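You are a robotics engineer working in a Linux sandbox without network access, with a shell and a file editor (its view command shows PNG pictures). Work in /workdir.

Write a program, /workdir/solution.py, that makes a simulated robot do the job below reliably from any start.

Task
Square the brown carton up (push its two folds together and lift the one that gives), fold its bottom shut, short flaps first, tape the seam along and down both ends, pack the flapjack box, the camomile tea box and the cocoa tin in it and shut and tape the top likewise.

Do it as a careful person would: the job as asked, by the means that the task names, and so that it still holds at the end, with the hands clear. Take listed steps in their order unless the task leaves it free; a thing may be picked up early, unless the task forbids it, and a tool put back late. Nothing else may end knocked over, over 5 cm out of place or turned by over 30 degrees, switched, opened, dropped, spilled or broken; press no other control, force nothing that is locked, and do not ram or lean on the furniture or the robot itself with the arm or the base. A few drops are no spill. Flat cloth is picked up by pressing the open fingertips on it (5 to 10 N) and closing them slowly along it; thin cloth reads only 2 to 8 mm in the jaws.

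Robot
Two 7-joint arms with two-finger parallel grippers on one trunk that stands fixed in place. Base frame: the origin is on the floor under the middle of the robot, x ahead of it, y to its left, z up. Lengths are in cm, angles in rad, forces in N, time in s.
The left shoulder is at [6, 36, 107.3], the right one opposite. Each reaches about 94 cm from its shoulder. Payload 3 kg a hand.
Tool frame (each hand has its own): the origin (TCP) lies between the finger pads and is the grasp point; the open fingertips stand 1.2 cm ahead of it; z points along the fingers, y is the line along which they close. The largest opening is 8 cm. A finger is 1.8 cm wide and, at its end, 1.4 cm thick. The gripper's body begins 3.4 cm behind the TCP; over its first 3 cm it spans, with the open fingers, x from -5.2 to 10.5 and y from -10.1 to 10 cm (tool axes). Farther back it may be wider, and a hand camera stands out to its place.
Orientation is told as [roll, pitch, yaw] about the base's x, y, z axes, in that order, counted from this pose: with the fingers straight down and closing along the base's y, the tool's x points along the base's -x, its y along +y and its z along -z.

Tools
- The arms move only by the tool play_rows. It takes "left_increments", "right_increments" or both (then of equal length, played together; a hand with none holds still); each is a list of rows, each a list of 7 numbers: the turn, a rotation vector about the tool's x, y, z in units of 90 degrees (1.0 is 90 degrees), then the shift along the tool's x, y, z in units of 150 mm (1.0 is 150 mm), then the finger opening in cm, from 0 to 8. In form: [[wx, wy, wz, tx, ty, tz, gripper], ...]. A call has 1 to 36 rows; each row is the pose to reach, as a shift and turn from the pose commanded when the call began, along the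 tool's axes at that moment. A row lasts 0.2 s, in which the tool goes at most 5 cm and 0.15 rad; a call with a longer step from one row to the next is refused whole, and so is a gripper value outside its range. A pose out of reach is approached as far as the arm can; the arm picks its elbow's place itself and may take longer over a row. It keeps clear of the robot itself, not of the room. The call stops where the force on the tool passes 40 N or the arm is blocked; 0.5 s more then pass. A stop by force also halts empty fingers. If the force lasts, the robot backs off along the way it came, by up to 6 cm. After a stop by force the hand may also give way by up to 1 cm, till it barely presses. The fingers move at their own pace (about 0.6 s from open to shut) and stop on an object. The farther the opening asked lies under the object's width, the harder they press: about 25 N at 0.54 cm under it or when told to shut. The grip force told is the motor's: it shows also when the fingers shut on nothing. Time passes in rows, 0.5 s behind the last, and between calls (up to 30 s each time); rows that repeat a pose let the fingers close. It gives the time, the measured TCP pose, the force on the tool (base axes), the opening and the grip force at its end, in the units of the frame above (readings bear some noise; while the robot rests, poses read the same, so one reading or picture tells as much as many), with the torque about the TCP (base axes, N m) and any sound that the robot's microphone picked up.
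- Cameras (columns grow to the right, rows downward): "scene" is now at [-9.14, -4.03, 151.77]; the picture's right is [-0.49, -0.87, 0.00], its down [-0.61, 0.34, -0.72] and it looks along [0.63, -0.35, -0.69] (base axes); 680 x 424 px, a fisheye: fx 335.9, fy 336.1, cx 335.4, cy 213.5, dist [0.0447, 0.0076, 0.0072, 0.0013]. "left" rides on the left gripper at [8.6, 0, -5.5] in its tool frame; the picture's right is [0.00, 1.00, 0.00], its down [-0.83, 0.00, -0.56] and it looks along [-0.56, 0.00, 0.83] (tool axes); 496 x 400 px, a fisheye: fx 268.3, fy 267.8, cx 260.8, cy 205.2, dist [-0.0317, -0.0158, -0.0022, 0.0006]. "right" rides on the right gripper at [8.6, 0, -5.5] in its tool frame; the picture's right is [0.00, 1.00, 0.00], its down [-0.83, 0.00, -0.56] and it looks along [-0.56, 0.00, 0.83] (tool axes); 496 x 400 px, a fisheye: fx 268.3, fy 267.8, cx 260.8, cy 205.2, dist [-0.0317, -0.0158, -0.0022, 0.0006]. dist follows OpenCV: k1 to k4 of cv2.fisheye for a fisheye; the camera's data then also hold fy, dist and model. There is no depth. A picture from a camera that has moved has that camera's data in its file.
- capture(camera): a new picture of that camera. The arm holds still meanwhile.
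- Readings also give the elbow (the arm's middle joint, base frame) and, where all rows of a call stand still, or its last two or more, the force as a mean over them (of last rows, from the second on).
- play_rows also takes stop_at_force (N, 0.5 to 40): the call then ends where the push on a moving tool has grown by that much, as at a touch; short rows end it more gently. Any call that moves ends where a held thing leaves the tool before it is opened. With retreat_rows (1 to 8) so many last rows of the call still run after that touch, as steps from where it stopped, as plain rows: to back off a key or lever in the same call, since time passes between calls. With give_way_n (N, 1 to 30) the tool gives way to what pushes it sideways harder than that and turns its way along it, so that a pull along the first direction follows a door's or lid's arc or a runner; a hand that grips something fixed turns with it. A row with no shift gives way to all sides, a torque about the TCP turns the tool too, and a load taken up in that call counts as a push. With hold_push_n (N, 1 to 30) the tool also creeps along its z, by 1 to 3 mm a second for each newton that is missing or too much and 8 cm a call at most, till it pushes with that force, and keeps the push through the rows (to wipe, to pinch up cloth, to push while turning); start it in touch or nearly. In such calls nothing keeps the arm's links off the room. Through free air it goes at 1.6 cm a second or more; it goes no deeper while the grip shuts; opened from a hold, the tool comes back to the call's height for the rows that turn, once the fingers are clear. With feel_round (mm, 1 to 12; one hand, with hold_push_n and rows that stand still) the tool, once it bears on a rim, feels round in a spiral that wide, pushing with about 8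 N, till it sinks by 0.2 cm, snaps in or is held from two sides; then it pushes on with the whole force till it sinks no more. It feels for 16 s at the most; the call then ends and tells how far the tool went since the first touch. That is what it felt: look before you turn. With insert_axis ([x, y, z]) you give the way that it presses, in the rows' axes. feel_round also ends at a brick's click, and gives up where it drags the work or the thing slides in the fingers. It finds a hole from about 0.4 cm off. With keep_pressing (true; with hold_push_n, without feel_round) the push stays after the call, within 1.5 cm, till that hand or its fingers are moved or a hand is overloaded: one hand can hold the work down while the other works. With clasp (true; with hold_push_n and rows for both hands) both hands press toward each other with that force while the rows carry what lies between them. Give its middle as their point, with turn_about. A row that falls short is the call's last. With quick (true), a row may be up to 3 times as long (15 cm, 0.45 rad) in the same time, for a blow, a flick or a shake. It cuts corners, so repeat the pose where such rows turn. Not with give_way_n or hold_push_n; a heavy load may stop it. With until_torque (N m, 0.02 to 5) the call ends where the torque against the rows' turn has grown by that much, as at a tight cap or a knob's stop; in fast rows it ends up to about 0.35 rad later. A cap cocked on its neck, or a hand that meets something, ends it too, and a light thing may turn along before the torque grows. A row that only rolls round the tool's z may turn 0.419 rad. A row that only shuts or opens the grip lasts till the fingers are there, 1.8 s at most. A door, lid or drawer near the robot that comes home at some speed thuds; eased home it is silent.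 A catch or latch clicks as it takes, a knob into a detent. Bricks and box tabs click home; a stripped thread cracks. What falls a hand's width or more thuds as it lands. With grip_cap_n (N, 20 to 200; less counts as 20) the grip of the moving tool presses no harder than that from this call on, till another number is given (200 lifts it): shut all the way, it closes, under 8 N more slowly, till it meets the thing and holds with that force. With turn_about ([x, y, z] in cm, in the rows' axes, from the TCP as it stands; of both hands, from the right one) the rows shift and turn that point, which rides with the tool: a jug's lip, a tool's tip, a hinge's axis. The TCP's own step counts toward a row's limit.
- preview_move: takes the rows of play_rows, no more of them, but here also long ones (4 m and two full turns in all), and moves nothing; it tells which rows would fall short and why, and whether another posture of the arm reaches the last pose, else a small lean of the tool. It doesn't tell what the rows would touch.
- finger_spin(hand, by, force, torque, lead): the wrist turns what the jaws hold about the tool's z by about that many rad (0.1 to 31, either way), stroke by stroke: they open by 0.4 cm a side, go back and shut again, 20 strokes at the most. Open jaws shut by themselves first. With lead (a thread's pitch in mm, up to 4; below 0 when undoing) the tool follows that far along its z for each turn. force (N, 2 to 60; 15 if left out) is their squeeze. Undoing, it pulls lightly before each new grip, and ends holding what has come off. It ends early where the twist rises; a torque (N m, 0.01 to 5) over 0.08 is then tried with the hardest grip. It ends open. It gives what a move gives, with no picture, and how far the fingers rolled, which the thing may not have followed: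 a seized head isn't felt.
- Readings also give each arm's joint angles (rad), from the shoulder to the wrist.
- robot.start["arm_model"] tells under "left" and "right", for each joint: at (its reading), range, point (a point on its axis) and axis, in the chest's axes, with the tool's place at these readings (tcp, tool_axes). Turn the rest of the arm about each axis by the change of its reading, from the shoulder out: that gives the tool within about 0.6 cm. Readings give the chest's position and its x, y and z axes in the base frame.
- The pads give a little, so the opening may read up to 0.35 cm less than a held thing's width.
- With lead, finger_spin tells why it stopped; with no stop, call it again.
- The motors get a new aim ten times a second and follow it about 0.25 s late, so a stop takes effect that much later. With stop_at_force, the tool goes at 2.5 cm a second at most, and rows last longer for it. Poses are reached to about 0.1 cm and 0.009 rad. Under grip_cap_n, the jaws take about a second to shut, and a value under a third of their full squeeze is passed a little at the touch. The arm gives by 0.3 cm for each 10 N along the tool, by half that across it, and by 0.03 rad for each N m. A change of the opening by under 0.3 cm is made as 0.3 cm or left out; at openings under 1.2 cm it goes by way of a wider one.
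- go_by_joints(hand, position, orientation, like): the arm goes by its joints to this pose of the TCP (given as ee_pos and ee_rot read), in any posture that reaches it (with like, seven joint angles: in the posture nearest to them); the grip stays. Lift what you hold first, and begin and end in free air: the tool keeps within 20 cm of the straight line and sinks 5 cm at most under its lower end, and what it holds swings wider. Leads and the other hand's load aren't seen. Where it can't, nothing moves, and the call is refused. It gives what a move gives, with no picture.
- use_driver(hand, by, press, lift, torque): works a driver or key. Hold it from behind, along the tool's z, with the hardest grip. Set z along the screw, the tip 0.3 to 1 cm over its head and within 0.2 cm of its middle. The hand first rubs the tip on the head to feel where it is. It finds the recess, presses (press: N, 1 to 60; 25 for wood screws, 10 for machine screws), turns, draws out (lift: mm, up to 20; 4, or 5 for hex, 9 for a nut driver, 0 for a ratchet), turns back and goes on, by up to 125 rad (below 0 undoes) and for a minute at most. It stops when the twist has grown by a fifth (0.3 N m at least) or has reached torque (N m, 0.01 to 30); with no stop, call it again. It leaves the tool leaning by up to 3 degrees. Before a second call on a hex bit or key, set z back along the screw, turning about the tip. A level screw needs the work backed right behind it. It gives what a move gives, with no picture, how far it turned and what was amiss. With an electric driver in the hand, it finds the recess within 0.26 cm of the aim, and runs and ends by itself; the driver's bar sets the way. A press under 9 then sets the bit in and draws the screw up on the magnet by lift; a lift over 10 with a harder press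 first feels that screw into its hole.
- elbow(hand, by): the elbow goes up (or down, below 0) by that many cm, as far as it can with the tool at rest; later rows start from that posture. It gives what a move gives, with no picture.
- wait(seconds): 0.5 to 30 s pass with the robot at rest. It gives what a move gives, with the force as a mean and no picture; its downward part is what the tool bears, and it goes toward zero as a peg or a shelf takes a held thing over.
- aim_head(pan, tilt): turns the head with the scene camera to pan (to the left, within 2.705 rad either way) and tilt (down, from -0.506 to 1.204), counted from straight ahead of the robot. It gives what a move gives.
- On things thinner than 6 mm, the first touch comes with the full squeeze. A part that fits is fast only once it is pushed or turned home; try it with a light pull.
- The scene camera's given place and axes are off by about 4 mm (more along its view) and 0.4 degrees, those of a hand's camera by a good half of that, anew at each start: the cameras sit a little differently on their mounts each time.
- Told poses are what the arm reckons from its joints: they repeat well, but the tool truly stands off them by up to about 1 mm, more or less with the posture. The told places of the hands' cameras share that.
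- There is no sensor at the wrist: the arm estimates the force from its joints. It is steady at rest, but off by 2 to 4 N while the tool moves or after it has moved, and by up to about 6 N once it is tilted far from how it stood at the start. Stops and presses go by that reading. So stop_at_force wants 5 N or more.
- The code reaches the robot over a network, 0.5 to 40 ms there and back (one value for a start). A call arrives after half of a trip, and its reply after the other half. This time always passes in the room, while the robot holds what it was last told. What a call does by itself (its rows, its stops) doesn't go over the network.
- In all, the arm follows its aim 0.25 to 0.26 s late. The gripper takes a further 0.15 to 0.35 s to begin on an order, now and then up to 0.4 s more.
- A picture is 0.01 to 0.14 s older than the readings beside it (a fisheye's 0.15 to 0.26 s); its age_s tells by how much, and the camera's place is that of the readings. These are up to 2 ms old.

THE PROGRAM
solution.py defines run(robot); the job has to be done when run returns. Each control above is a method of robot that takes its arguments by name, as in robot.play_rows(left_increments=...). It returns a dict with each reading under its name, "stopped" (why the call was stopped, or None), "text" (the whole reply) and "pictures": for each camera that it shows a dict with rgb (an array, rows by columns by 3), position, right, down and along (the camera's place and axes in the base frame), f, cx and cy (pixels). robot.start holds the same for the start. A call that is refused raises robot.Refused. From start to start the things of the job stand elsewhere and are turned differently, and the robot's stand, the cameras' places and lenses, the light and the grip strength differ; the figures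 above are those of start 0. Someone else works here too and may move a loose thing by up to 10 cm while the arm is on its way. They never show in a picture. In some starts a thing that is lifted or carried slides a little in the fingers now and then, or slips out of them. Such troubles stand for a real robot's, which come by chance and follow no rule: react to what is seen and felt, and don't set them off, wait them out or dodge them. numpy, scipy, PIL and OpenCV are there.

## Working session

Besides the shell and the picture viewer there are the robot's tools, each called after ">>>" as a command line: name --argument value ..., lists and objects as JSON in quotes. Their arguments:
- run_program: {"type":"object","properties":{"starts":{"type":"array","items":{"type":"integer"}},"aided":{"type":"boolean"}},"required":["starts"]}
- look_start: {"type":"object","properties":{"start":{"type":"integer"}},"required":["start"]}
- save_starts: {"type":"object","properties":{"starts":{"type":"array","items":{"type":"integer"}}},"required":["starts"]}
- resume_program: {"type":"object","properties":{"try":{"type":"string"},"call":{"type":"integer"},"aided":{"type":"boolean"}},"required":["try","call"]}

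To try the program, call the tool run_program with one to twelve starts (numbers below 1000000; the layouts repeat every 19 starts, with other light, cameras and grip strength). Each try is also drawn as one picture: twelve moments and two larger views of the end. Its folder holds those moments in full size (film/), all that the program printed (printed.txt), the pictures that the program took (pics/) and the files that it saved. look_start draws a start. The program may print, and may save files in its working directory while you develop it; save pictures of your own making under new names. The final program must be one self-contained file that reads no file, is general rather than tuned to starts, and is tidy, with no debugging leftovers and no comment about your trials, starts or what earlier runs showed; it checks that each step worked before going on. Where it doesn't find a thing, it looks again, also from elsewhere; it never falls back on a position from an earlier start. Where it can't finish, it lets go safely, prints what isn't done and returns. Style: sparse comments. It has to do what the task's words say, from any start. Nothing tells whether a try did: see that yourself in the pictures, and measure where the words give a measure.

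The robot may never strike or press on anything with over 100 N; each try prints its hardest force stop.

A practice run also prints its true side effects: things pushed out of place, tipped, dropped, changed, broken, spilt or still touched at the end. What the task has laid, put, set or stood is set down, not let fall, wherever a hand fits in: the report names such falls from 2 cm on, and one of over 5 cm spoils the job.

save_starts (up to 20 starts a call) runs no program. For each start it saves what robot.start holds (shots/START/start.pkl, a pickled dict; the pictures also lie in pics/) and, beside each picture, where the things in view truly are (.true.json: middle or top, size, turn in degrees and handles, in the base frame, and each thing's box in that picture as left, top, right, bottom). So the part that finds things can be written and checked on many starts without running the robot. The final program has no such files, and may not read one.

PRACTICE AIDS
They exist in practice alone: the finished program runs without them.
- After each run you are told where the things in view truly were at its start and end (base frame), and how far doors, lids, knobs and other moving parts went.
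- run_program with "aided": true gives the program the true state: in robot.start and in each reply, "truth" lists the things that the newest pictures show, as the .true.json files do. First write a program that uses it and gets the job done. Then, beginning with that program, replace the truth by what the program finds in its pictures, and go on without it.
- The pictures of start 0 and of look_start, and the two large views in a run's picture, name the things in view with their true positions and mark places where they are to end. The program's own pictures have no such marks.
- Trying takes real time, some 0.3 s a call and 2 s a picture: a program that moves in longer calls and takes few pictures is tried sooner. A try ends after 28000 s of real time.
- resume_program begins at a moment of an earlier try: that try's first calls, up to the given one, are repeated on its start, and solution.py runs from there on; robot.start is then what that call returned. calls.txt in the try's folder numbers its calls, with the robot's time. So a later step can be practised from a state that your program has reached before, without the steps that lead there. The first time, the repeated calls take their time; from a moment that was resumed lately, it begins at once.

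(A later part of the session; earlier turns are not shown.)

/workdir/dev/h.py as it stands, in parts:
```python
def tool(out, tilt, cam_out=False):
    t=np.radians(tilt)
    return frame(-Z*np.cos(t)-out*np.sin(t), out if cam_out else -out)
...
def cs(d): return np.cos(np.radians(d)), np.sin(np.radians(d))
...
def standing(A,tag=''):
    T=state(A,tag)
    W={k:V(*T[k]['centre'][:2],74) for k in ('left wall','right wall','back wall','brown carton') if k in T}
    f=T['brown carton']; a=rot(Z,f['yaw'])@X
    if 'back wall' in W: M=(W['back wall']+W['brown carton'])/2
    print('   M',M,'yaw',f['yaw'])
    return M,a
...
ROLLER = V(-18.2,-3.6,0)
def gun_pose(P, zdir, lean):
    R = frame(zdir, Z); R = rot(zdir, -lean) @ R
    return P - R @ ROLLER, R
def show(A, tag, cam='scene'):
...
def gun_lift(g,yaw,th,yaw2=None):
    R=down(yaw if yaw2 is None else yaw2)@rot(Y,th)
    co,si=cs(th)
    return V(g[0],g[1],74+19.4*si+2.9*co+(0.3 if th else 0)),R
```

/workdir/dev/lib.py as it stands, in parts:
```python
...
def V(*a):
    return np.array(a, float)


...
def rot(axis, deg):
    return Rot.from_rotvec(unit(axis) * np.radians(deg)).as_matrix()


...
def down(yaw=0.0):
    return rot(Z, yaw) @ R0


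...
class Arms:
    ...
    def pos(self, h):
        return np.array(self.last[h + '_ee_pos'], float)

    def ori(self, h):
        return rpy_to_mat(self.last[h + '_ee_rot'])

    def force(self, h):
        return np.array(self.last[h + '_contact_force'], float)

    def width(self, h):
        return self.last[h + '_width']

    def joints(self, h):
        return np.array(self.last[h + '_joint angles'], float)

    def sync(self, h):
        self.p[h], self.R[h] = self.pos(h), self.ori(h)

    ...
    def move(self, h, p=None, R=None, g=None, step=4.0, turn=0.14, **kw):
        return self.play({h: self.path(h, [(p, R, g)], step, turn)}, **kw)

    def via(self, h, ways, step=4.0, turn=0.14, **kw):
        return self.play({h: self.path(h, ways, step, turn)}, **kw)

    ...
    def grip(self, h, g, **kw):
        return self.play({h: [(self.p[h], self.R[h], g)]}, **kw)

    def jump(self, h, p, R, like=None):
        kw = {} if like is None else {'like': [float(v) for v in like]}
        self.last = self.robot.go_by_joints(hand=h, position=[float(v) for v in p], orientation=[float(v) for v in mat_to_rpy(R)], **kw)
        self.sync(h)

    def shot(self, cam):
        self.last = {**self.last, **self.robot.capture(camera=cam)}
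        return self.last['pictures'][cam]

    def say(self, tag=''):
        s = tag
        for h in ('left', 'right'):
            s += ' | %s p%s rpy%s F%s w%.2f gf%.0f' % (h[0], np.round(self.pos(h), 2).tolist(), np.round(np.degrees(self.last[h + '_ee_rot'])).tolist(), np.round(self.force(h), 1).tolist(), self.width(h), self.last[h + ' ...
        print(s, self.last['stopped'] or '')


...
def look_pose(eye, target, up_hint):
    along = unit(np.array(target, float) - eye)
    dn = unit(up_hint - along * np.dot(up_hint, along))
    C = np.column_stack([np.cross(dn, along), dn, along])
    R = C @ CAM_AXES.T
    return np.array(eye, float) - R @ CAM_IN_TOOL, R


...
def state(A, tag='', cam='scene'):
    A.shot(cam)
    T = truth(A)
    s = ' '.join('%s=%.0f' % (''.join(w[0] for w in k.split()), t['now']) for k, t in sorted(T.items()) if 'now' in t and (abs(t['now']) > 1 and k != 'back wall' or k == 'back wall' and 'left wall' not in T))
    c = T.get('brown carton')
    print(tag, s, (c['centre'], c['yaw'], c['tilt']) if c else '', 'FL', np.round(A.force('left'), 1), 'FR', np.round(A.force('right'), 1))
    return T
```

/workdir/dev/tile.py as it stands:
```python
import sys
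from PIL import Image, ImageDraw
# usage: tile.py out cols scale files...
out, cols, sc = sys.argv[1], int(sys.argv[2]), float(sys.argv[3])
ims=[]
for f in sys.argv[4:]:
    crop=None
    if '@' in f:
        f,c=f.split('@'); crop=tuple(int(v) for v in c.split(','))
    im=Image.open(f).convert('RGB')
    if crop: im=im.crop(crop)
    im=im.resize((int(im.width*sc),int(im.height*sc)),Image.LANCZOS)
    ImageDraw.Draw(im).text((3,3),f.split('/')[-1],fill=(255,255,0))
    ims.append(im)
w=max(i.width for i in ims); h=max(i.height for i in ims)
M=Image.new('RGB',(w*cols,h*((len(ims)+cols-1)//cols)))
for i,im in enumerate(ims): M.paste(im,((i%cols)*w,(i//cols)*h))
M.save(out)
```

```bash
cd /workdir; cat >> dev/h.py <<'E'
BETA=14
def gp(P,t,lean,roller=ROLLER):
    p,R=gun_pose(P,t,lean); return P-R@roller,R@rot(Y,BETA)
def roller_at(A): return A.pos('right')+A.ori('right')@rot(Y,-BETA)@ROLLER
def heard(A):
    snd=' '.join(l[7:] for l in A.last['text'].split('\n') if 'heard' in l)
    return 'r'*snd.count('rip')+'S'*snd.count('snap')
E
cat > dev/e13.py <<'E'
def run(robot):
    A = Arms(robot)
    M,s=standing(A); t=np.cross(Z,s); yaw=np.degrees(np.arctan2(s[1],s[0]))
    gy=28; u=rot(Z,gy)@X; v=np.cross(Z,u)
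    g=V(81.9,-57.9,76.9)-4.6*u-1.5*v
    A.move('right',V(62,-38,108))
    A.jump('right',V(70,-55,95),down(gy),like=[-0.25,0.7,0,1.6,0,0.9,-0.8])
    R=down(yaw)@rot(Y,-40); tip=R@V(0.9,0,1.2)
    p=M-s*7.5+Z*19-tip
    A.via('left',[(V(*A.p['left'][:2],108),),(p+Z*10,R,5.0),(p+Z*5.5,)])
    A.via('left',[(p+Z*3,None,3.5),(p+Z*1,None,2.5),(p-Z*0.1,)],step=0.5); state(A,'held')
    A.move('left',p-Z*0.9,step=0.5); state(A,'held'); M,s=standing(A); t=np.cross(Z,s)
    A.via('right',[(g+Z*8,None,6.0),(g,)],step=2); A.grip('right',0.0)
    r=V(66,-44,76.9)
    A.via('right',[(g+(r-g)*k,down(gy+(-100-gy)*k)) for k in (.33,.66,1)],step=2,turn=0.1); show(A,'turned')
    A.grip('right',5.0)
    r=r+rot(Z,-100)@X*0.4
    A.move('right',r,down(-100)@rot(Y,BETA),step=0.5); A.say('tilted'); A.grip('right',0.0); show(A,'regrip')
    A.via('right',[(p,R@rot(Y,BETA)) for p,R in [gun_lift(r,-100,th) for th in (5,15,25,35,45,55)]],step=2,turn=0.1); show(A,'raised')
    P=M+s*14+Z*14
    q,Rg=gp(P,t,-30)
    A.via('right',[(q-t*22+Z*3,gp(P,t,0)[1]),(q-t*10,Rg),(q,)],step=3,turn=0.1); show(A,'ready')
    print(A.last.keys(), A.joints('right'))
E
cat dev/lib.py dev/h.py dev/e13.py > solution.py
```

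```text
(no output)
```

>>> resume_program --try "027_start1" --call 223 --aided true

```text
start 1: the program ran to its end; ended at 260 s after 21 calls; force stops 0; side effects: welcome carton back bottom is still touched; welcome carton front bottom is still touched; welcome gun is still touched; picture: runs/038_start1/film.png
truly, at the start (base frame, cm): brown carton middle [66.6, -15.1, 74.2], turned -87.0 degrees; flapjack box middle [71.8, 6.3, 76.1], turned 152.0 degrees; brown carton inside top [61.7, -15.3, 81.8], turned -87.0 degrees; camomile tea box middle [86.4, 13.5, 76.4], turned -152.0 degrees; cocoa tin middle [60.6, 16.3, 76.8], turned 78.0 degrees; brown carton back bottom flap middle [58.1, -30.5, 75.1], turned to 0.0 degrees (shut 90.0, open 0.0); brown carton back wall middle [67.5, -30.0, 75.1], turned to 178.0 degrees (shut 90.0, open 0.0); brown carton front bottom flap middle [57.3, -15.6, 74.2], turned to 0.0 degrees (shut 90.0, open 0.0); brown carton back top flap middle [76.8, -29.5, 75.1], turned to 0.0 degrees (shut 90.0, open 0.0); brown carton left bottom flap middle [57.5, -12.0, 74.8], turned to 0.0 degrees (shut 90.0, open 0.0); brown carton left wall middle [66.4, -11.5, 74.8], turned to 2.0 degrees (shut 90.0, open 0.0); brown carton front top flap middle [76.0, -14.5, 74.2], turned to 0.0 degrees (shut 90.0, open 0.0); brown carton left top flap middle [75.4, -11.0, 74.8], turned to 0.0 degrees (shut 90.0, open 0.0); red tape gun middle [81.9, -57.9, 76.9], turned 28.0 degrees
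truly, at the end (base frame, cm): brown carton middle [56.8, -8.8, 87.1], turned -33.0 degrees; flapjack box middle [71.1, 37.1, 76.1], turned -180.0 degrees; brown carton inside top [60.9, -2.4, 92.1], turned -33.0 degrees; cocoa tin middle [56.0, 37.1, 76.8], turned 78.0 degrees; red tape gun middle [82.6, -16.5, 97.6], turned 147.0 degrees; brown carton front bottom flap middle [58.8, -5.6, 92.7], turned to 90.3 degrees (shut 90.0, open 0.0); brown carton left wall middle [51.8, 3.5, 87.1], turned to 87.4 degrees (shut 90.0, open 0.0); brown carton back bottom flap middle [63.5, 0.5, 92.7], turned to 90.3 degrees (shut 90.0, open 0.0); brown carton back wall middle [65.6, 3.7, 87.1], turned to 92.6 degrees (shut 90.0, open 0.0); brown carton left top flap middle [51.8, 3.5, 78.1], turned to 0.0 degrees (shut 90.0, open 0.0); brown carton front top flap middle [56.8, -8.8, 77.8], turned to 1.1 degrees (shut 90.0, open 0.0); brown carton right wall middle [70.6, -8.6, 87.1], turned to 87.4 degrees (shut 90.0, open 0.0); brown carton back top flap middle [65.5, 3.6, 77.8], turned to 2.6 degrees (shut 90.0, open 0.0); carton leaflet middle [105.5, -16.2, 87.3], turned -94.0 degrees
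truly, parts that move: brown carton back bottom flap turns from 90 (shut) to 0 (open) degrees: 0 at the start, 0 to 90.3 on the way, 90.3 at the end; brown carton back wall turns from 90 (shut) to 0 (open) degrees: 178 at the start, 92.6 to 178 on the way, 92.6 at the end; brown carton front bottom flap turns from 90 (shut) to 0 (open) degrees: 0 at the start, 0 to 90.3 on the way, 90.3 at the end; brown carton back top flap turns from 90 (shut) to 0 (open) degrees: 0 at the start, 0 to 3 on the way, 2.6 at the end; brown carton left bottom flap turns from 90 (shut) to 0 (open) degrees: 0 at the start, 0 to 90 on the way, 90 at the end; brown carton left wall turns from 90 (shut) to 0 (open) degrees: 2 at the start, 2 to 87.4 on the way, 87.4 at the end; brown carton front top flap turns from 90 (shut) to 0 (open) degrees: 0 at the start, 0 to 1.6 on the way, 1.1 at the end; brown carton left top flap turns from 90 (shut) to 0 (open) degrees: 0 at the start, 0 to 0 on the way, 0 at the end
 bbf=44 btf=2 fbf=53 ftf=2 lbf=89 lw=87 rbf=89 ([56.6, -9.9, 87.1], -30.0, 90) FL [-0.8  1.8 -0.7] FR [0.  1.9 1.2]
   M [60.75 -3.4  74.  ] yaw -30.0
held bbf=85 btf=3 fbf=82 lbf=90 lw=87 rbf=90 ([56.7, -8.8, 87.1], -33.0, 90) FL [-4.2  3.3 15.9] FR [-0.4  1.3 -0.1]
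held bbf=90 btf=3 fbf=90 lbf=90 lw=87 rbf=90 ([56.8, -8.8, 87.1], -33.0, 90) FL [-3.1  4.  15.3] FR [-1.6  1.1 -0.2]
 bbf=90 btf=3 fbf=90 lbf=90 lw=87 rbf=90 ([56.8, -8.8, 87.1], -33.0, 90) FL [-3.1  4.  15.3] FR [-1.6  1.1 -0.2]
   M [61.2  -2.55 74.  ] yaw -33.0
turned FR[1.1 1.6 2.7] FL[-2.3  2.7 16.5] T[ 0.11 -0.26 -0.03] w2.20 c[-4.6  1.7  0.1] piv -0.2 tw 10.4 bbf=90 btf=3 fbf=90 ftf=1 ([56.8, -8.8, 87.1], -33.0)  
tilted | l p[54.13, 0.38, 94.31] rpy[-0.0, -41.0, -30.0] F[-2.7, 4.3, 16.7] w2.47 gf0 | r p[65.94, -44.46, 76.88] rpy[0.0, 14.0, -100.0] F[0.7, 3.7, -2.7] w5.02 gf0 
regrip FR[0.6 4.6 1.3] FL[-2.7  3.8 16.7] T[ 0.14 -0.53  0.05] w2.20 c[-4.   1.7 -1. ] piv -14.0 tw 10.8 bbf=90 btf=3 fbf=90 ftf=1 ([56.8, -8.8, 87.1], -33.0)  
raised FR[-0.3  0.  -5.4] FL[-3.3  5.  17.3] T[ 0.16  0.32 -0.09] w2.20 c[-4.1  1.8 -1. ] piv -14.3 tw 10.8 bbf=90 btf=3 fbf=90 ftf=1 ([56.8, -8.9, 87.1], -33.0)  
ready FR[-4.  -1.5 -0.6] FL[-3.2  3.4 17.2] T[-0.27 -0.23 -0.09] w2.20 c[-4.   1.7 -1. ] piv -14.2 tw 10.3 bbf=90 btf=3 fbf=90 ftf=1 ([56.8, -8.8, 87.1], -33.0)  
dict_keys(['stopped', 'text', 'clock', 'left_ee_pos', 'left_ee_rot', 'left_contact_force', 'left_torque', 'left_width', 'left_grip_force', 'left_joint angles', 'left_elbow', 'right_ee_pos', 'right_ee_rot', 'right_contact_force', 'right_torque', 'right_width', 'right_grip_force', 'right_joint angles', 'right_elbow', "right joints allow a turn about the tool's z of", 'chest position', 'chest axes', 'head pan, tilt', 'truth', 'pictures', 'taken']) [-0.33   0.787  0.536  1.62   2.093  1.011  0.96 ]
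```

```bash
cd /workdir; tail -2 runs/038_start1/calls.txt; cat > dev/e14.py <<'E'
def run(robot):
    A = Arms(robot)
    M=V(61.2,-2.55,74); s=rot(Z,-33)@X; t=np.cross(Z,s); top=92.85
    A.g['left']=2.5
    if A.width('right')<1: return
    def G(x,z,l,step=0.5,**kw):
        st=A.move('right',*gp(M+s*x+Z*(top-74+z),t,l),step=step,turn=0.06 if step<1 else 0.12,**kw)
        F=A.force('right'); T=rot(Y,BETA)@A.ori('right').T@np.array(A.last['right_torque'])
        q=roller_at(A)-M
        print('%.1f %.1f %d:'%(x,z,l),'F%.0f,%.0f T%.2f w%.2f q%.2f,%.2f %s'%(F@s,F[2],T[2],A.width('right'),q@s,q[2]+74-top,heard(A)),'stop' if st else '')
        return q@s,q[2]+74-top
    G(13.3,-5,-70,2)
    x,z=G(11.8,-5,-70,0.1,stop_at_force=5); print(A.last['text'][:300])
    x-=0.3
    G(x,-5,-70); G(x,-3.5,-74); G(x,-2,-78); G(x,0,-82); G(x,1.5,-82); G(x,2.5,-70,1)
    G(11.0,2,-5,1)
    _,z=G(11.0,0.5,-5,0.1,stop_at_force=5); z-=0.2
    G(11,z,-3); G(7,z,2); G(3,z,2)
    A.via('left',[(A.p['left']+Z*1.5,),(A.p['left']+Z*6-s*3+t*6,)],step=1)
    R=tool(t,50,True); q=M+t*6.3+Z*(top-74)-R@V(0.9,0,1.2)
    A.via('left',[(q+Z*5+t*6,R,4.0),(q+Z*0.5,)]); A.move('left',q-Z*0.35,step=0.3); A.say()
    G(-4,z,2,.8); G(-10.5,z,2,.8); G(-12.5,z,2); G(-13.3,z,20,1); G(-13.4,-0.3,82,1)
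    x,_=G(-11.8,-0.3,82,0.1,stop_at_force=5); x+=0.3
    G(x,-0.3,82); G(x,-2,82); G(x,-4,82); G(x,-5.5,82); G(x-0.3,-5.5,60,1); G(x-0.3,-5.5,48); G(x-0.3,-5.5,42); G(x-0.3,-5.5,36); G(x-3,-5.5,36,1); G(x-3,3,20,2)
    show(A,'done')
    A.move('left',q+Z*3+t*4)
    A.via('right',[(A.p['right']-t*20+s*10,)],step=2)
    pl,Rl=look_pose(M+t*12+Z*24-s*22,M+Z*17-s*11,Z)
    A.move('left',pl,Rl); show(A,'look','left')
    pl2,Rl2=look_pose(M+t*16+Z*25,M+Z*17,Z)
    pl,Rl=look_pose(M+t*17+Z*20+s*19,M+Z*15+s*6,Z)
    A.via('left',[(pl2+Z*3,Rl2),(pl,Rl)]); show(A,'look','left'); A.shot('scene')
E
cat dev/lib.py dev/h.py dev/e14.py > solution.py
```

```text
243 259.8 s play_rows
244 259.8 s capture
```

>>> resume_program --try "038_start1" --call 244 --aided true

```text
start 1: the program ran to its end; ended at 332 s after 40 calls; force stops 0; side effects: welcome gun is still touched; picture: runs/039_start1/film.png
truly, at the start (base frame, cm): brown carton middle [66.6, -15.1, 74.2], turned -87.0 degrees; flapjack box middle [71.8, 6.3, 76.1], turned 152.0 degrees; brown carton inside top [61.7, -15.3, 81.8], turned -87.0 degrees; camomile tea box middle [86.4, 13.5, 76.4], turned -152.0 degrees; cocoa tin middle [60.6, 16.3, 76.8], turned 78.0 degrees; brown carton back bottom flap middle [58.1, -30.5, 75.1], turned to 0.0 degrees (shut 90.0, open 0.0); brown carton back wall middle [67.5, -30.0, 75.1], turned to 178.0 degrees (shut 90.0, open 0.0); brown carton front bottom flap middle [57.3, -15.6, 74.2], turned to 0.0 degrees (shut 90.0, open 0.0); brown carton back top flap middle [76.8, -29.5, 75.1], turned to 0.0 degrees (shut 90.0, open 0.0); brown carton left bottom flap middle [57.5, -12.0, 74.8], turned to 0.0 degrees (shut 90.0, open 0.0); brown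 carton left wall middle [66.4, -11.5, 74.8], turned to 2.0 degrees (shut 90.0, open 0.0); brown carton front top flap middle [76.0, -14.5, 74.2], turned to 0.0 degrees (shut 90.0, open 0.0); brown carton left top flap middle [75.4, -11.0, 74.8], turned to 0.0 degrees (shut 90.0, open 0.0); red tape gun middle [81.9, -57.9, 76.9], turned 28.0 degrees
truly, at the end (base frame, cm): brown carton middle [51.8, -5.5, 87.1], turned -31.0 degrees; flapjack box middle [71.1, 37.1, 76.1], turned -180.0 degrees; brown carton inside top [55.7, 1.1, 92.1], turned -31.0 degrees; camomile tea box middle [85.2, 31.8, 76.4], turned -173.0 degrees; cocoa tin middle [56.0, 37.1, 76.8], turned 78.0 degrees; red tape gun middle [47.3, -16.0, 110.2], turned 2.0 degrees; brown carton right bottom flap middle [62.4, -2.7, 92.3], turned to 89.8 degrees (shut 90.0, open 0.0); brown carton right wall middle [65.6, -4.8, 87.1], turned to 87.4 degrees (shut 90.0, open 0.0); brown carton back bottom flap middle [58.3, 4.1, 92.7], turned to 90.1 degrees (shut 90.0, open 0.0); brown carton back wall middle [60.2, 7.3, 87.1], turned to 92.6 degrees (shut 90.0, open 0.0); brown carton front bottom flap middle [53.8, -2.2, 92.7], turned to 90.1 degrees (shut 90.0, open 0.0); brown carton right top flap middle [65.6, -4.8, 78.2], turned to -0.0 degrees (shut 90.0, open 0.0); brown carton left bottom flap middle [49.6, 4.6, 92.3], turned to 89.8 degrees (shut 90.0, open 0.0); brown carton back top flap middle [60.2, 7.2, 77.8], turned to 1.9 degrees (shut 90.0, open 0.0); brown carton left wall middle [46.4, 6.7, 87.1], turned to 87.4 degrees (shut 90.0, open 0.0); brown carton front top flap middle [51.8, -5.5, 77.8], turned to 0.2 degrees (shut 90.0, open 0.0)
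truly, parts that move: brown carton back bottom flap turns from 90 (shut) to 0 (open) degrees: 0 at the start, 0 to 90.3 on the way, 90.1 at the end; brown carton back wall turns from 90 (shut) to 0 (open) degrees: 178 at the start, 92.6 to 178 on the way, 92.6 at the end; brown carton front bottom flap turns from 90 (shut) to 0 (open) degrees: 0 at the start, 0 to 90.3 on the way, 90.1 at the end; brown carton back top flap turns from 90 (shut) to 0 (open) degrees: 0 at the start, 0 to 3 on the way, 1.9 at the end; brown carton left bottom flap turns from 90 (shut) to 0 (open) degrees: 0 at the start, 0 to 90 on the way, 89.8 at the end; brown carton left wall turns from 90 (shut) to 0 (open) degrees: 2 at the start, 2 to 87.4 on the way, 87.4 at the end; brown carton front top flap turns from 90 (shut) to 0 (open) degrees: 0 at the start, 0 to 1.6 on the way, 0.2 at the end; brown carton left top flap turns from 90 (shut) to 0 (open) degrees: 0 at the start, 0 to 0 on the way, 0 at the end
13.3 -5.0 -70: F-1,-2 T-0.15 w2.20 q13.16,-5.03  
11.8 -5.0 -70: F-1,-2 T-0.06 w2.20 q12.46,-4.97 r stop
clock: 264.7
left_ee_pos: [54.14, 0.41, 94.52]
left_ee_rot: [-0.002, -0.71, -0.519]
left_contact_force: [-2.2, 5.0, 8.6]
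left_torque: [-0.39, -0.02, -0.24]
left_width: 2.51
left_grip_force: 0.1
left_joint angles: [0.063, 0.297, 0.449, 2.182, -1.848, 0.08, 1.747]
left_elbow: [22.11, 31.41, 135.41]
ri
12.2 -5.0 -70: F4,-2 T-0.08 w2.20 q12.40,-4.96  
12.2 -3.5 -74: F4,-4 T-0.40 w2.20 q12.31,-3.56 r 
12.2 -2.0 -78: F6,-4 T-0.28 w2.20 q12.32,-1.94  
12.2 0.0 -82: F4,-3 T-0.10 w2.20 q12.27,0.14 r 
12.2 1.5 -82: F-2,-1 T-0.12 w2.20 q12.13,1.61  
12.2 2.5 -70: F-1,-1 T-0.07 w2.20 q12.18,2.67  
11.0 2.0 -5: F0,0 T0.09 w2.20 q10.95,2.04 rr 
11.0 0.5 -5: F0,0 T-0.09 w2.20 q11.09,1.17  stop
11.0 1.0 -3: F3,5 T0.02 w2.20 q11.04,1.15  
7.0 1.0 2: F0,-2 T0.05 w2.20 q6.81,0.98  
3.0 1.0 2: F1,10 T0.16 w2.20 q2.68,1.27  
 | l p[64.82, 3.06, 94.34] rpy[0.0, -50.0, -123.0] F[-1.2, 2.0, 6.8] w4.03 gf0 | r p[66.15, -5.56, 112.39] rpy[174.0, 76.0, 51.0] F[-0.5, -1.9, 8.0] w2.20 gf22 
-4.0 1.0 2: F1,9 T0.18 w2.20 q-4.28,1.24 rr 
-10.5 1.0 2: F1,7 T0.21 w2.20 q-10.74,1.26 rr 
-12.5 1.0 2: F-1,9 T0.24 w2.20 q-12.75,1.26 r 
-13.3 1.0 20: F2,5 T-0.24 w2.20 q-13.41,1.14  
-13.4 -0.3 82: F0,1 T-0.17 w2.32 q-13.51,-0.37 rr 
-11.8 -0.3 82: F-1,4 T-0.28 w2.32 q-11.90,-0.23  
-11.6 -0.3 82: F-1,4 T-0.27 w2.32 q-11.72,-0.23  
-11.6 -2.0 82: F-1,6 T-0.86 w2.47 q-11.64,-1.56  
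-11.6 -4.0 82: F-1,8 T-1.04 w2.70 q-11.59,-3.47  
-11.6 -5.5 82: F-2,9 T-1.32 w2.89 q-11.54,-4.79  
-11.9 -5.5 60: F-2,9 T-1.26 w3.04 q-11.68,-4.91 r 
-11.9 -5.5 48: F-3,12 T-1.55 w3.15 q-11.53,-4.72  
-11.9 -5.5 42: F-3,11 T-1.61 w3.27 q-11.42,-4.73  
-11.9 -5.5 36: F-2,14 T-1.72 w3.38 q-11.36,-4.65  
-14.6 -5.5 36: F-1,10 T-1.52 w3.42 q-14.01,-4.82  
-14.6 3.0 20: F0,-2 T0.17 w2.20 q-14.82,2.96  
done FR[-0.9 -1.7 -2.3] FL[-0.3  2.7  7. ] T[ 0.13 -0.2   0.21] w2.20 c[-5.   1.7 -0.2] piv -0.4 tw 10.0 bbf=90 btf=2 fbf=90 ftf=0 ([51.8, -5.5, 87.1], -31.0)  
look FR[-2.2 -3.3 -3.2] FL[-1.3  2.9  0.3] T[ 0.13 -0.15  0.23] w2.20 c[-5.1  1.7 -0.2] piv -1.0 tw 10.4 bbf=90 btf=2 fbf=90 ftf=0 ([51.8, -5.5, 87.1], -31.0)  
SHORT left [76.9 -2.  95.8] [70.5  0.2 98.6] 20 ['n: row 9 (row 9: the arm is stretched; short by 1.5 cm and 0.07 rad)']
look FR[-2.  -2.6 -2. ] FL[-0.3 -0.7  0.4] T[ 0.06 -0.29  0.32] w2.20 c[-5.   1.7 -0.1] piv -0.3 tw 10.4 bbf=90 btf=2 fbf=90 ftf=0 ([51.8, -5.5, 87.1], -31.0)
```

View /workdir/runs/039_start1/film.png

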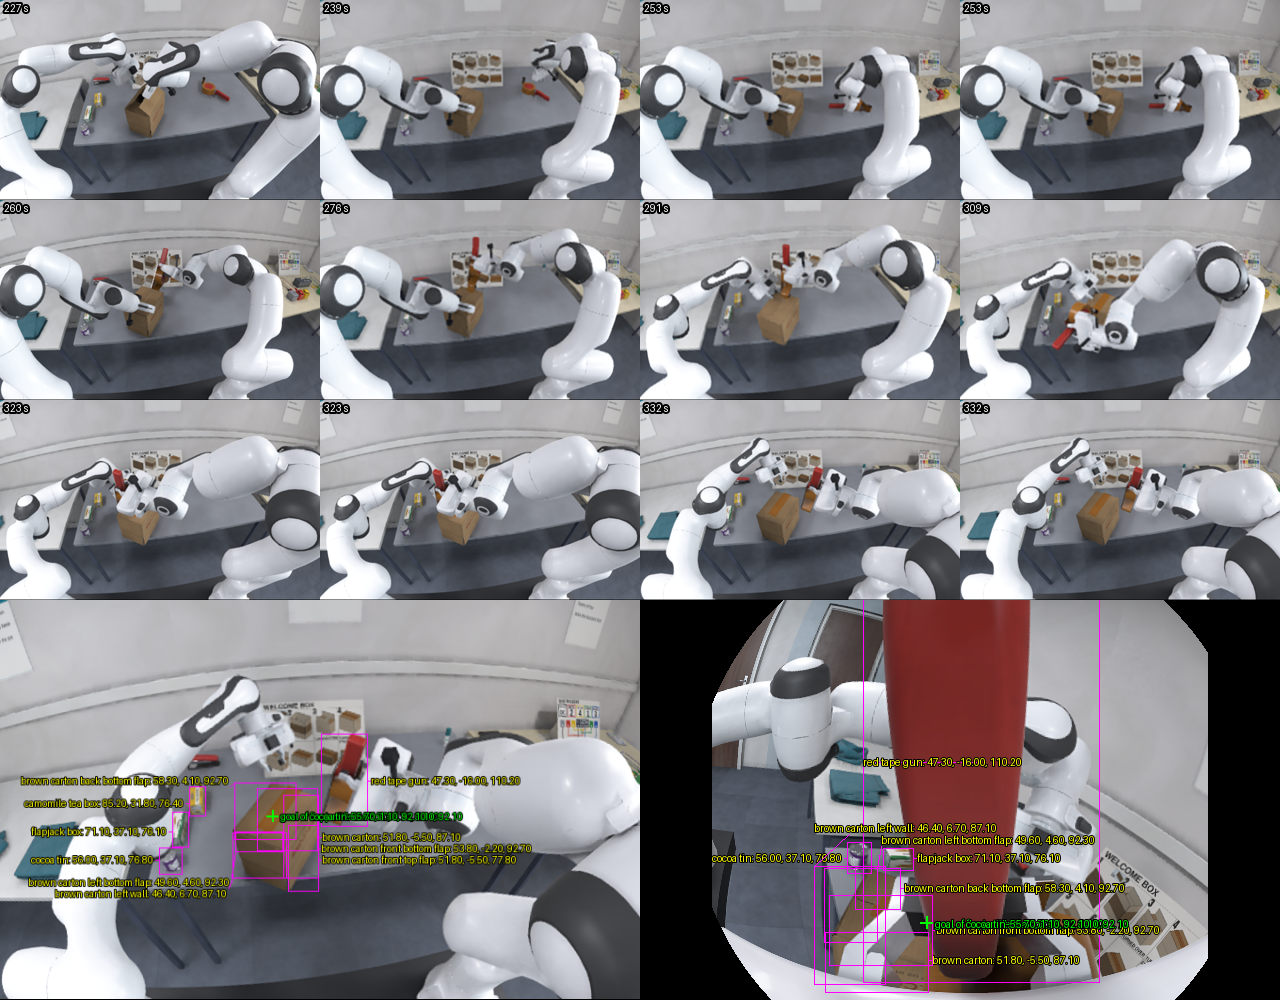

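```bash
cd /workdir; ls runs/039_start1/pics runs/039_start1/film; tail -42 runs/039_start1/calls.txt | tr '\n' ';'
```

```text
runs/039_start1/film:
00_227s.png
01_239s.png
02_253s.png
03_253s.png
04_260s.png
05_276s.png
06_291s.png
07_309s.png
08_323s.png
09_323s.png
10_332s.png
11_332s.png

runs/039_start1/pics:
288_scene.json
288_scene.png
324_scene.json
324_scene.png
328_left.json
328_left.png
330_left.json
330_left.png
331_scene.json
331_scene.png
243 259.8 s play_rows;244 259.8 s capture;245 261.7 s play_rows;246 264.7 s play_rows;247 265.4 s play_rows;248 266.4 s play_rows;249 267.3 s play_rows;250 268.3 s play_rows;251 269.4 s play_rows;252 270.9 s play_rows;253 275.7 s play_rows;254 278.8 s play_rows;255 279.8 s play_rows;256 282.7 s play_rows;257 285.0 s play_rows;258 287.8 s play_rows;259 291.2 s play_rows;260 292.4 s play_rows;261 294.7 s play_rows;262 297.1 s play_rows;263 298.6 s play_rows;264 300.5 s play_rows;265 305.5 s play_rows;266 309.2 s play_rows;267 309.9 s play_rows;268 311.3 s play_rows;269 312.6 s play_rows;270 313.8 s play_rows;271 315.7 s play_rows;272 317.9 s play_rows;273 319.2 s play_rows;274 320.5 s play_rows;275 321.7 s play_rows;276 323.4 s play_rows;277 323.4 s capture;278 324.4 s play_rows;279 327.3 s play_rows;280 329.2 s play_rows;281 329.2 s capture;282 331.8 s play_rows;283 331.9 s capture;284 331.9 s capture;
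```

```bash
cd /workdir; python3 -c "
from PIL import Image
print(Image.open('runs/039_start1/film/05_276s.png').size)"; python3 dev/tile.py /tmp/a.png 2 1.5 runs/039_start1/film/05_276s.png@120,40,480,320 runs/039_start1/film/06_291s.png@120,40,480,320 runs/039_start1/pics/328_left.png runs/039_start1/pics/330_left.png
```

```text
(640, 400)
```

View /tmp/a.png

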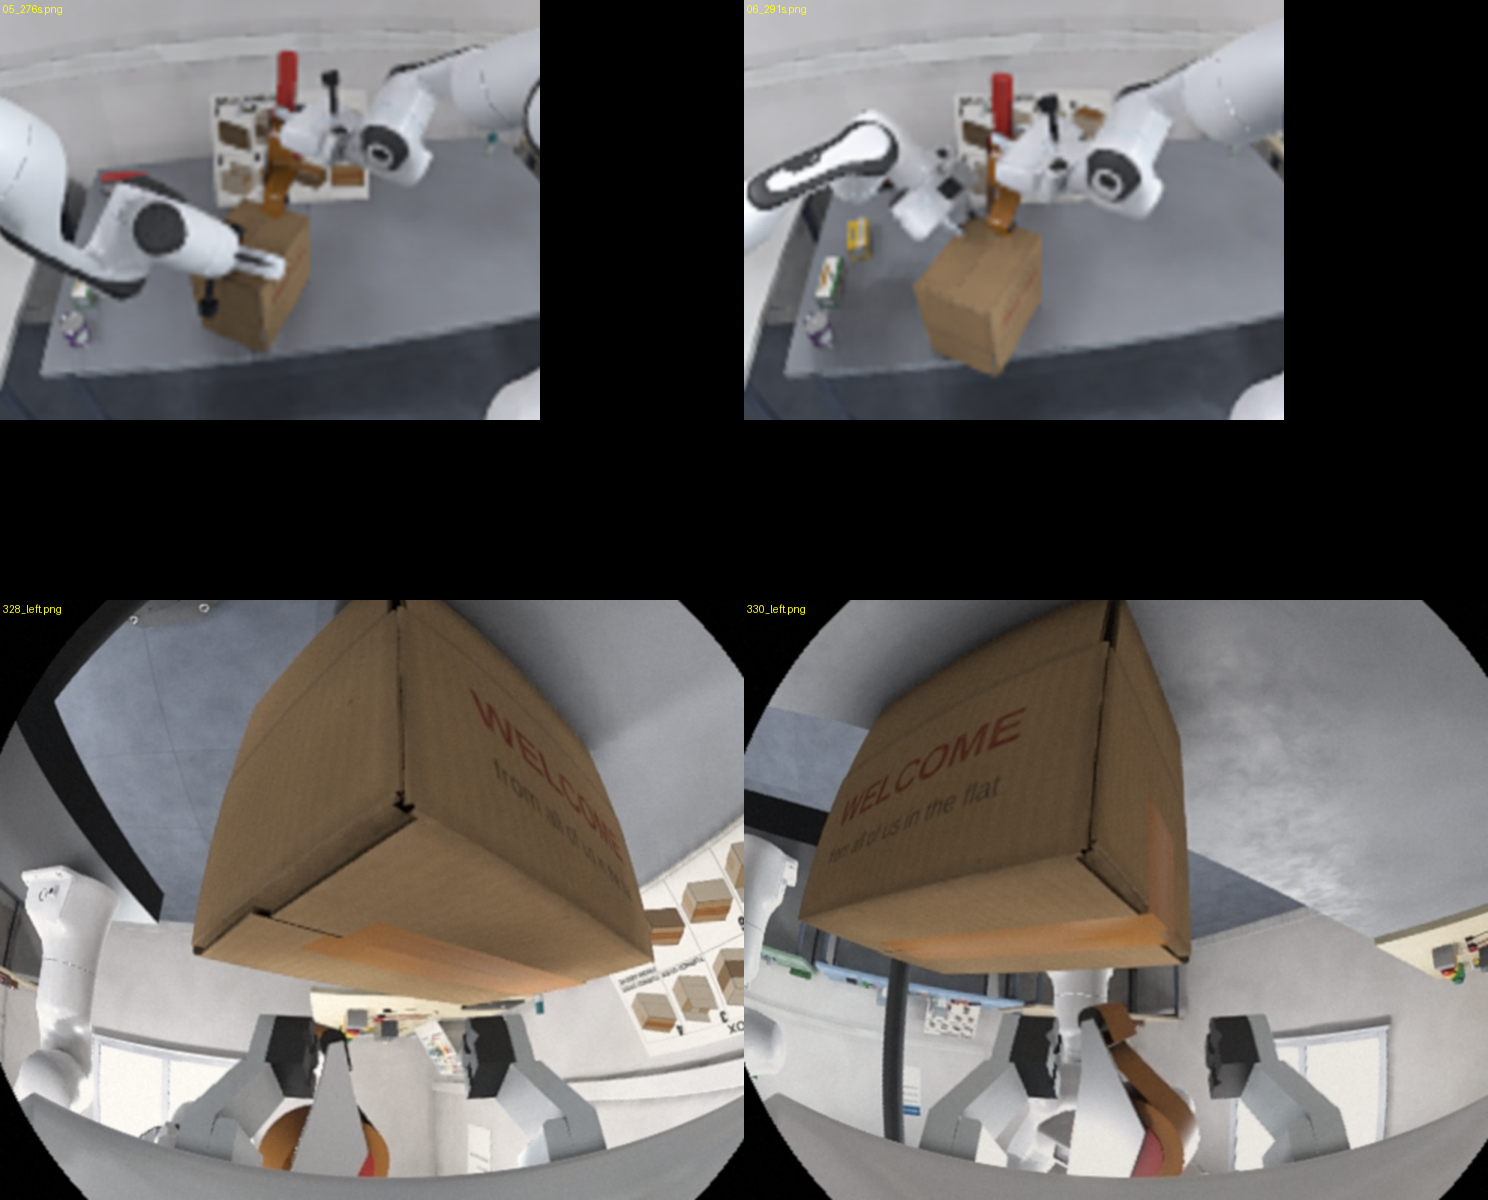

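```bash
cd /workdir; cat > dev/e14.py <<'E'
def run(robot):
    A = Arms(robot)
    M=V(61.2,-2.55,74); s=rot(Z,-33)@X; t=np.cross(Z,s); top=92.85
    A.g['left']=2.5
    if A.width('right')<1: return
    A.move('left',A.p['left']-Z*0.9,step=0.3)
    def G(x,z,l,step=0.5,**kw):
        held=A.p['left'],A.R['left']
        st=A.move('right',*gp(M+s*x+Z*(top-74+z),t,l),step=step,turn=0.06 if step<1 else 0.12,**kw)
        F=A.force('right'); T=rot(Y,BETA)@A.ori('right').T@np.array(A.last['right_torque'])
        q=roller_at(A)-M
        print('%.1f %.1f %d:'%(x,z,l),'F%.0f,%.0f T%.2f w%.2f q%.2f,%.2f L%.0f,%.0f %s'%(F@s,F[2],T[2],A.width('right'),q@s,q[2]+74-top,A.force('left')@s,A.force('left')[2],heard(A)),'stop' if st else '')
        if st: A.sync('left'); A.move('left',*held)
        return q@s,q[2]+74-top
    G(13.3,-5,-70,2)
    x,z=G(11.8,-5,-70,0.1,stop_at_force=5)
    w=x-1.2; x-=0.35
    G(x,-5,-70); G(x,-3.5,-74); G(x,-2,-78); G(x,-0.1,-82)
    for a,l in ((30,-58),(60,-28),(90,0)): G(w+0.88*cs(a)[0],0.88*cs(a)[1]+0.05,l)
    z=0.93
    G(7,z,2); G(3,z,2); show(A,'mid')
    A.via('left',[(A.p['left']+Z*2.5,),(A.p['left']+Z*6-s*3+t*6,)],step=1)
    R=tool(t,50,True); q=M+t*6.3+Z*(top-74)-R@V(0.9,0,1.2)
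    A.via('left',[(q+Z*5+t*6,R,4.0),(q+Z*0.5,)]); A.move('left',q-Z*0.6,step=0.3); A.say()
    G(-4,z,2,.8); G(-10.5,z,2,.8); G(-12.3,z,2); G(-13.3,z,20,1); G(-13.5,-0.3,82,1)
    x,_=G(-11.8,-0.3,82,0.1,stop_at_force=5); x+=0.35
    G(x,-0.3,82); G(x,-2,82); G(x,-4,82); G(x,-5.5,82); G(x-0.3,-5.5,60,1); G(x-0.3,-5.5,48); G(x-0.3,-5.5,42); G(x-0.3,-5.5,36); G(x-3,-5.5,36,1); G(x-3,3,20,2)
    show(A,'done')
    A.move('left',q+Z*3+t*4)
    A.via('right',[(A.p['right']-t*20+s*10,)],step=2)
    pl,Rl=look_pose(M+t*12+Z*24-s*22,M+Z*17-s*11,Z)
    A.move('left',pl,Rl); show(A,'look','left')
    pl2,Rl2=look_pose(M+t*16+Z*25,M+Z*17,Z)
    pl,Rl=look_pose(M+t*17+Z*22+s*17,M+Z*15+s*6,Z)
    A.via('left',[(pl2+Z*3,Rl2),(pl,Rl)]); show(A,'look','left'); A.shot('scene')
E
cat dev/lib.py dev/h.py dev/e14.py > solution.py
```

```text
(no output)
```

>>> resume_program --try "038_start1" --call 244 --aided true

```text
start 1: the program ran to its end; ended at 337 s after 42 calls; force stops 0; side effects: welcome gun is still touched; picture: runs/040_start1/film.png
truly, at the start (base frame, cm): brown carton middle [66.6, -15.1, 74.2], turned -87.0 degrees; flapjack box middle [71.8, 6.3, 76.1], turned 152.0 degrees; brown carton inside top [61.7, -15.3, 81.8], turned -87.0 degrees; camomile tea box middle [86.4, 13.5, 76.4], turned -152.0 degrees; cocoa tin middle [60.6, 16.3, 76.8], turned 78.0 degrees; brown carton back bottom flap middle [58.1, -30.5, 75.1], turned to 0.0 degrees (shut 90.0, open 0.0); brown carton back wall middle [67.5, -30.0, 75.1], turned to 178.0 degrees (shut 90.0, open 0.0); brown carton front bottom flap middle [57.3, -15.6, 74.2], turned to 0.0 degrees (shut 90.0, open 0.0); brown carton back top flap middle [76.8, -29.5, 75.1], turned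 to 0.0 degrees (shut 90.0, open 0.0); brown carton left bottom flap middle [57.5, -12.0, 74.8], turned to 0.0 degrees (shut 90.0, open 0.0); brown carton left wall middle [66.4, -11.5, 74.8], turned to 2.0 degrees (shut 90.0, open 0.0); brown carton front top flap middle [76.0, -14.5, 74.2], turned to 0.0 degrees (shut 90.0, open 0.0); brown carton left top flap middle [75.4, -11.0, 74.8], turned to 0.0 degrees (shut 90.0, open 0.0); red tape gun middle [81.9, -57.9, 76.9], turned 28.0 degrees
truly, at the end (base frame, cm): brown carton middle [57.0, -9.1, 87.1], turned -32.0 degrees; flapjack box middle [71.1, 37.1, 76.1], turned -180.0 degrees; brown carton inside top [61.0, -2.6, 92.1], turned -32.0 degrees; camomile tea box middle [85.2, 31.8, 76.4], turned -173.0 degrees; cocoa tin middle [56.0, 37.1, 76.8], turned 78.0 degrees; red tape gun middle [46.3, -16.7, 110.9], turned -28.0 degrees; brown carton back bottom flap middle [63.6, 0.4, 92.7], turned to 90.2 degrees (shut 90.0, open 0.0); brown carton right bottom flap middle [67.7, -6.5, 92.3], turned to 89.9 degrees (shut 90.0, open 0.0); brown carton back wall middle [65.7, 3.6, 87.1], turned to 92.6 degrees (shut 90.0, open 0.0); brown carton right wall middle [70.8, -8.6, 87.1], turned to 87.4 degrees (shut 90.0, open 0.0); brown carton front bottom flap middle [59.0, -5.8, 92.7], turned to 90.2 degrees (shut 90.0, open 0.0); brown carton left bottom flap middle [55.0, 1.0, 92.3], turned to 89.9 degrees (shut 90.0, open 0.0); brown carton back top flap middle [65.6, 3.5, 77.8], turned to 1.4 degrees (shut 90.0, open 0.0); brown carton right top flap middle [70.8, -8.7, 78.2], turned to -0.0 degrees (shut 90.0, open 0.0); brown carton left wall middle [51.8, 3.2, 87.1], turned to 87.4 degrees (shut 90.0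, open 0.0); brown carton front top flap middle [57.0, -9.0, 77.8], turned to 1.2 degrees (shut 90.0, open 0.0)
truly, parts that move: brown carton back bottom flap turns from 90 (shut) to 0 (open) degrees: 0 at the start, 0 to 90.3 on the way, 90.2 at the end; brown carton back wall turns from 90 (shut) to 0 (open) degrees: 178 at the start, 92.6 to 178 on the way, 92.6 at the end; brown carton front bottom flap turns from 90 (shut) to 0 (open) degrees: 0 at the start, 0 to 90.3 on the way, 90.2 at the end; brown carton back top flap turns from 90 (shut) to 0 (open) degrees: 0 at the start, 0 to 1.4 on the way, 1.4 at the end; brown carton left bottom flap turns from 90 (shut) to 0 (open) degrees: 0 at the start, 0 to 90 on the way, 89.9 at the end; brown carton left wall turns from 90 (shut) to 0 (open) degrees: 2 at the start, 2 to 87.4 on the way, 87.4 at the end; brown carton front top flap turns from 90 (shut) to 0 (open) degrees: 0 at the start, 0 to 1.4 on the way, 1.2 at the end; brown carton left top flap turns from 90 (shut) to 0 (open) degrees: 0 at the start, 0 to 0 on the way, 0 at the end
13.3 -5.0 -70: F-2,-2 T-0.05 w2.20 q13.19,-4.92 L-7,36  
11.8 -5.0 -70: F-0,-4 T-0.15 w2.20 q12.52,-4.88 L-5,9 r stop
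12.2 -5.0 -70: F8,-3 T-0.23 w2.20 q12.47,-5.03 L-6,27  
12.2 -3.5 -74: F7,-4 T-0.50 w2.20 q12.48,-3.70 L-6,27  
12.2 -2.0 -78: F7,-2 T-0.32 w2.20 q12.50,-2.08 L-7,27 r 
12.2 -0.1 -82: F7,-2 T-0.00 w2.20 q12.46,-0.17 L-7,27 r 
12.1 0.5 -58: F-1,-2 T-0.18 w2.20 q12.03,0.60 L-6,27 r 
11.8 0.8 -28: F-0,-0 T-0.00 w2.20 q11.67,0.85 L-7,27  
11.3 0.9 0: F1,0 T-0.08 w2.20 q11.15,1.07 L-7,28  
7.0 0.9 2: F0,8 T0.15 w2.20 q6.79,1.21 L-6,27 r 
3.0 0.9 2: F1,4 T0.24 w2.20 q2.79,1.21 L-7,27 rr 
mid FR[ 0.2 -2.3  3.7] FL[-4.4  5.2 27.2] T[ 0.05 -0.05  0.26] w2.20 c[-4.   1.7 -0.9] piv -12.5 tw 10.5 bbf=90 fbf=90 ftf=1 ([56.8, -8.9, 87.1], -32.0)  ['heard: rip, rip']
 | l p[64.95, 2.95, 94.3] rpy[0.0, -50.0, -123.0] F[-0.7, 1.5, 20.1] w4.03 gf0 | r p[66.17, -5.76, 112.33] rpy[175.0, 76.0, 52.0] F[-1.3, -2.4, 6.5] w2.20 gf22 
-4.0 0.9 2: F-0,7 T0.15 w2.20 q-4.21,1.22 L-2,20 r 
-10.5 0.9 2: F1,6 T0.08 w2.20 q-10.71,1.20 L-2,20 rr 
-12.3 0.9 2: F-0,0 T0.15 w2.20 q-12.42,1.04 L-2,20  
-13.3 0.9 20: F-0,-2 T0.10 w2.20 q-13.42,1.05 L-1,21  
-13.5 -0.3 82: F-1,-0 T0.18 w2.32 q-13.61,-0.30 L-1,20  
-11.8 -0.3 82: F-1,2 T0.20 w2.32 q-12.23,-0.24 L-1,4 r stop
-11.9 -0.3 82: F-6,2 T0.53 w2.32 q-12.16,-0.31 L-3,16  
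-11.9 -2.0 82: F-5,1 T0.34 w2.32 q-12.12,-1.98 L-3,15 r 
-11.9 -4.0 82: F-4,1 T0.45 w2.32 q-12.10,-3.98 L-3,15 r 
-11.9 -5.5 82: F-6,1 T0.44 w2.32 q-12.09,-5.42 L-3,15  
-12.2 -5.5 60: F1,-0 T0.14 w2.32 q-12.08,-5.38 L-1,16  
-12.2 -5.5 48: F1,-1 T0.22 w2.32 q-12.07,-5.41 L-0,16  
-12.2 -5.5 42: F1,-2 T0.24 w2.32 q-12.11,-5.40 L-1,17  
-12.2 -5.5 36: F-3,1 T0.42 w2.32 q-12.24,-5.46 L-1,16  
-14.9 -5.5 36: F-1,-2 T0.23 w2.32 q-14.84,-5.39 L-1,16  
-14.9 3.0 20: F-1,-1 T0.30 w2.24 q-14.86,3.07 L-1,16  
done FR[-2.5 -1.9 -1.4] FL[ 0.3  2.7 16.2] T[-0.03 -0.3   0.3 ] w2.24 c[-4.2  1.6 -0.8] piv -11.9 tw 9.4 bbf=90 fbf=90 ftf=1 ([57.0, -9.1, 87.1], -32.0)  
look FR[-2.  -1.8 -0.5] FL[-2.2  3.2  0.6] T[ 0.06 -0.37  0.33] w2.20 c[-4.1  1.7 -0.9] piv -12.1 tw 10.5 bbf=90 btf=1 fbf=90 ftf=1 ([57.0, -9.1, 87.1], -32.0)  
SHORT left [75.4 -1.7 96.7] [70.8  0.  98.6] 14 ['n: row 10 (row 10: the arm is stretched; short by 2.8 cm and 0.122 rad)']
look FR[-3.3 -1.2 -0.8] FL[0.4 0.8 0.2] T[-0.13 -0.34  0.25] w2.20 c[-4.1  1.7 -0.9] piv -12.6 tw 10.7 bbf=90 btf=1 fbf=90 ftf=1 ([57.0, -9.1, 87.1], -32.0)
```

```bash
cd /workdir; ls runs/040_start1/pics; python3 dev/tile.py /tmp/a.png 3 1.2 $(ls runs/040_start1/pics/*left.png) $(ls runs/040_start1/pics/*scene.png | tail -1)@180,100,560,400
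```

```text
289_scene.json
289_scene.png
304_scene.json
304_scene.png
327_scene.json
327_scene.png
331_left.json
331_left.png
333_left.json
333_left.png
334_scene.json
334_scene.png
```

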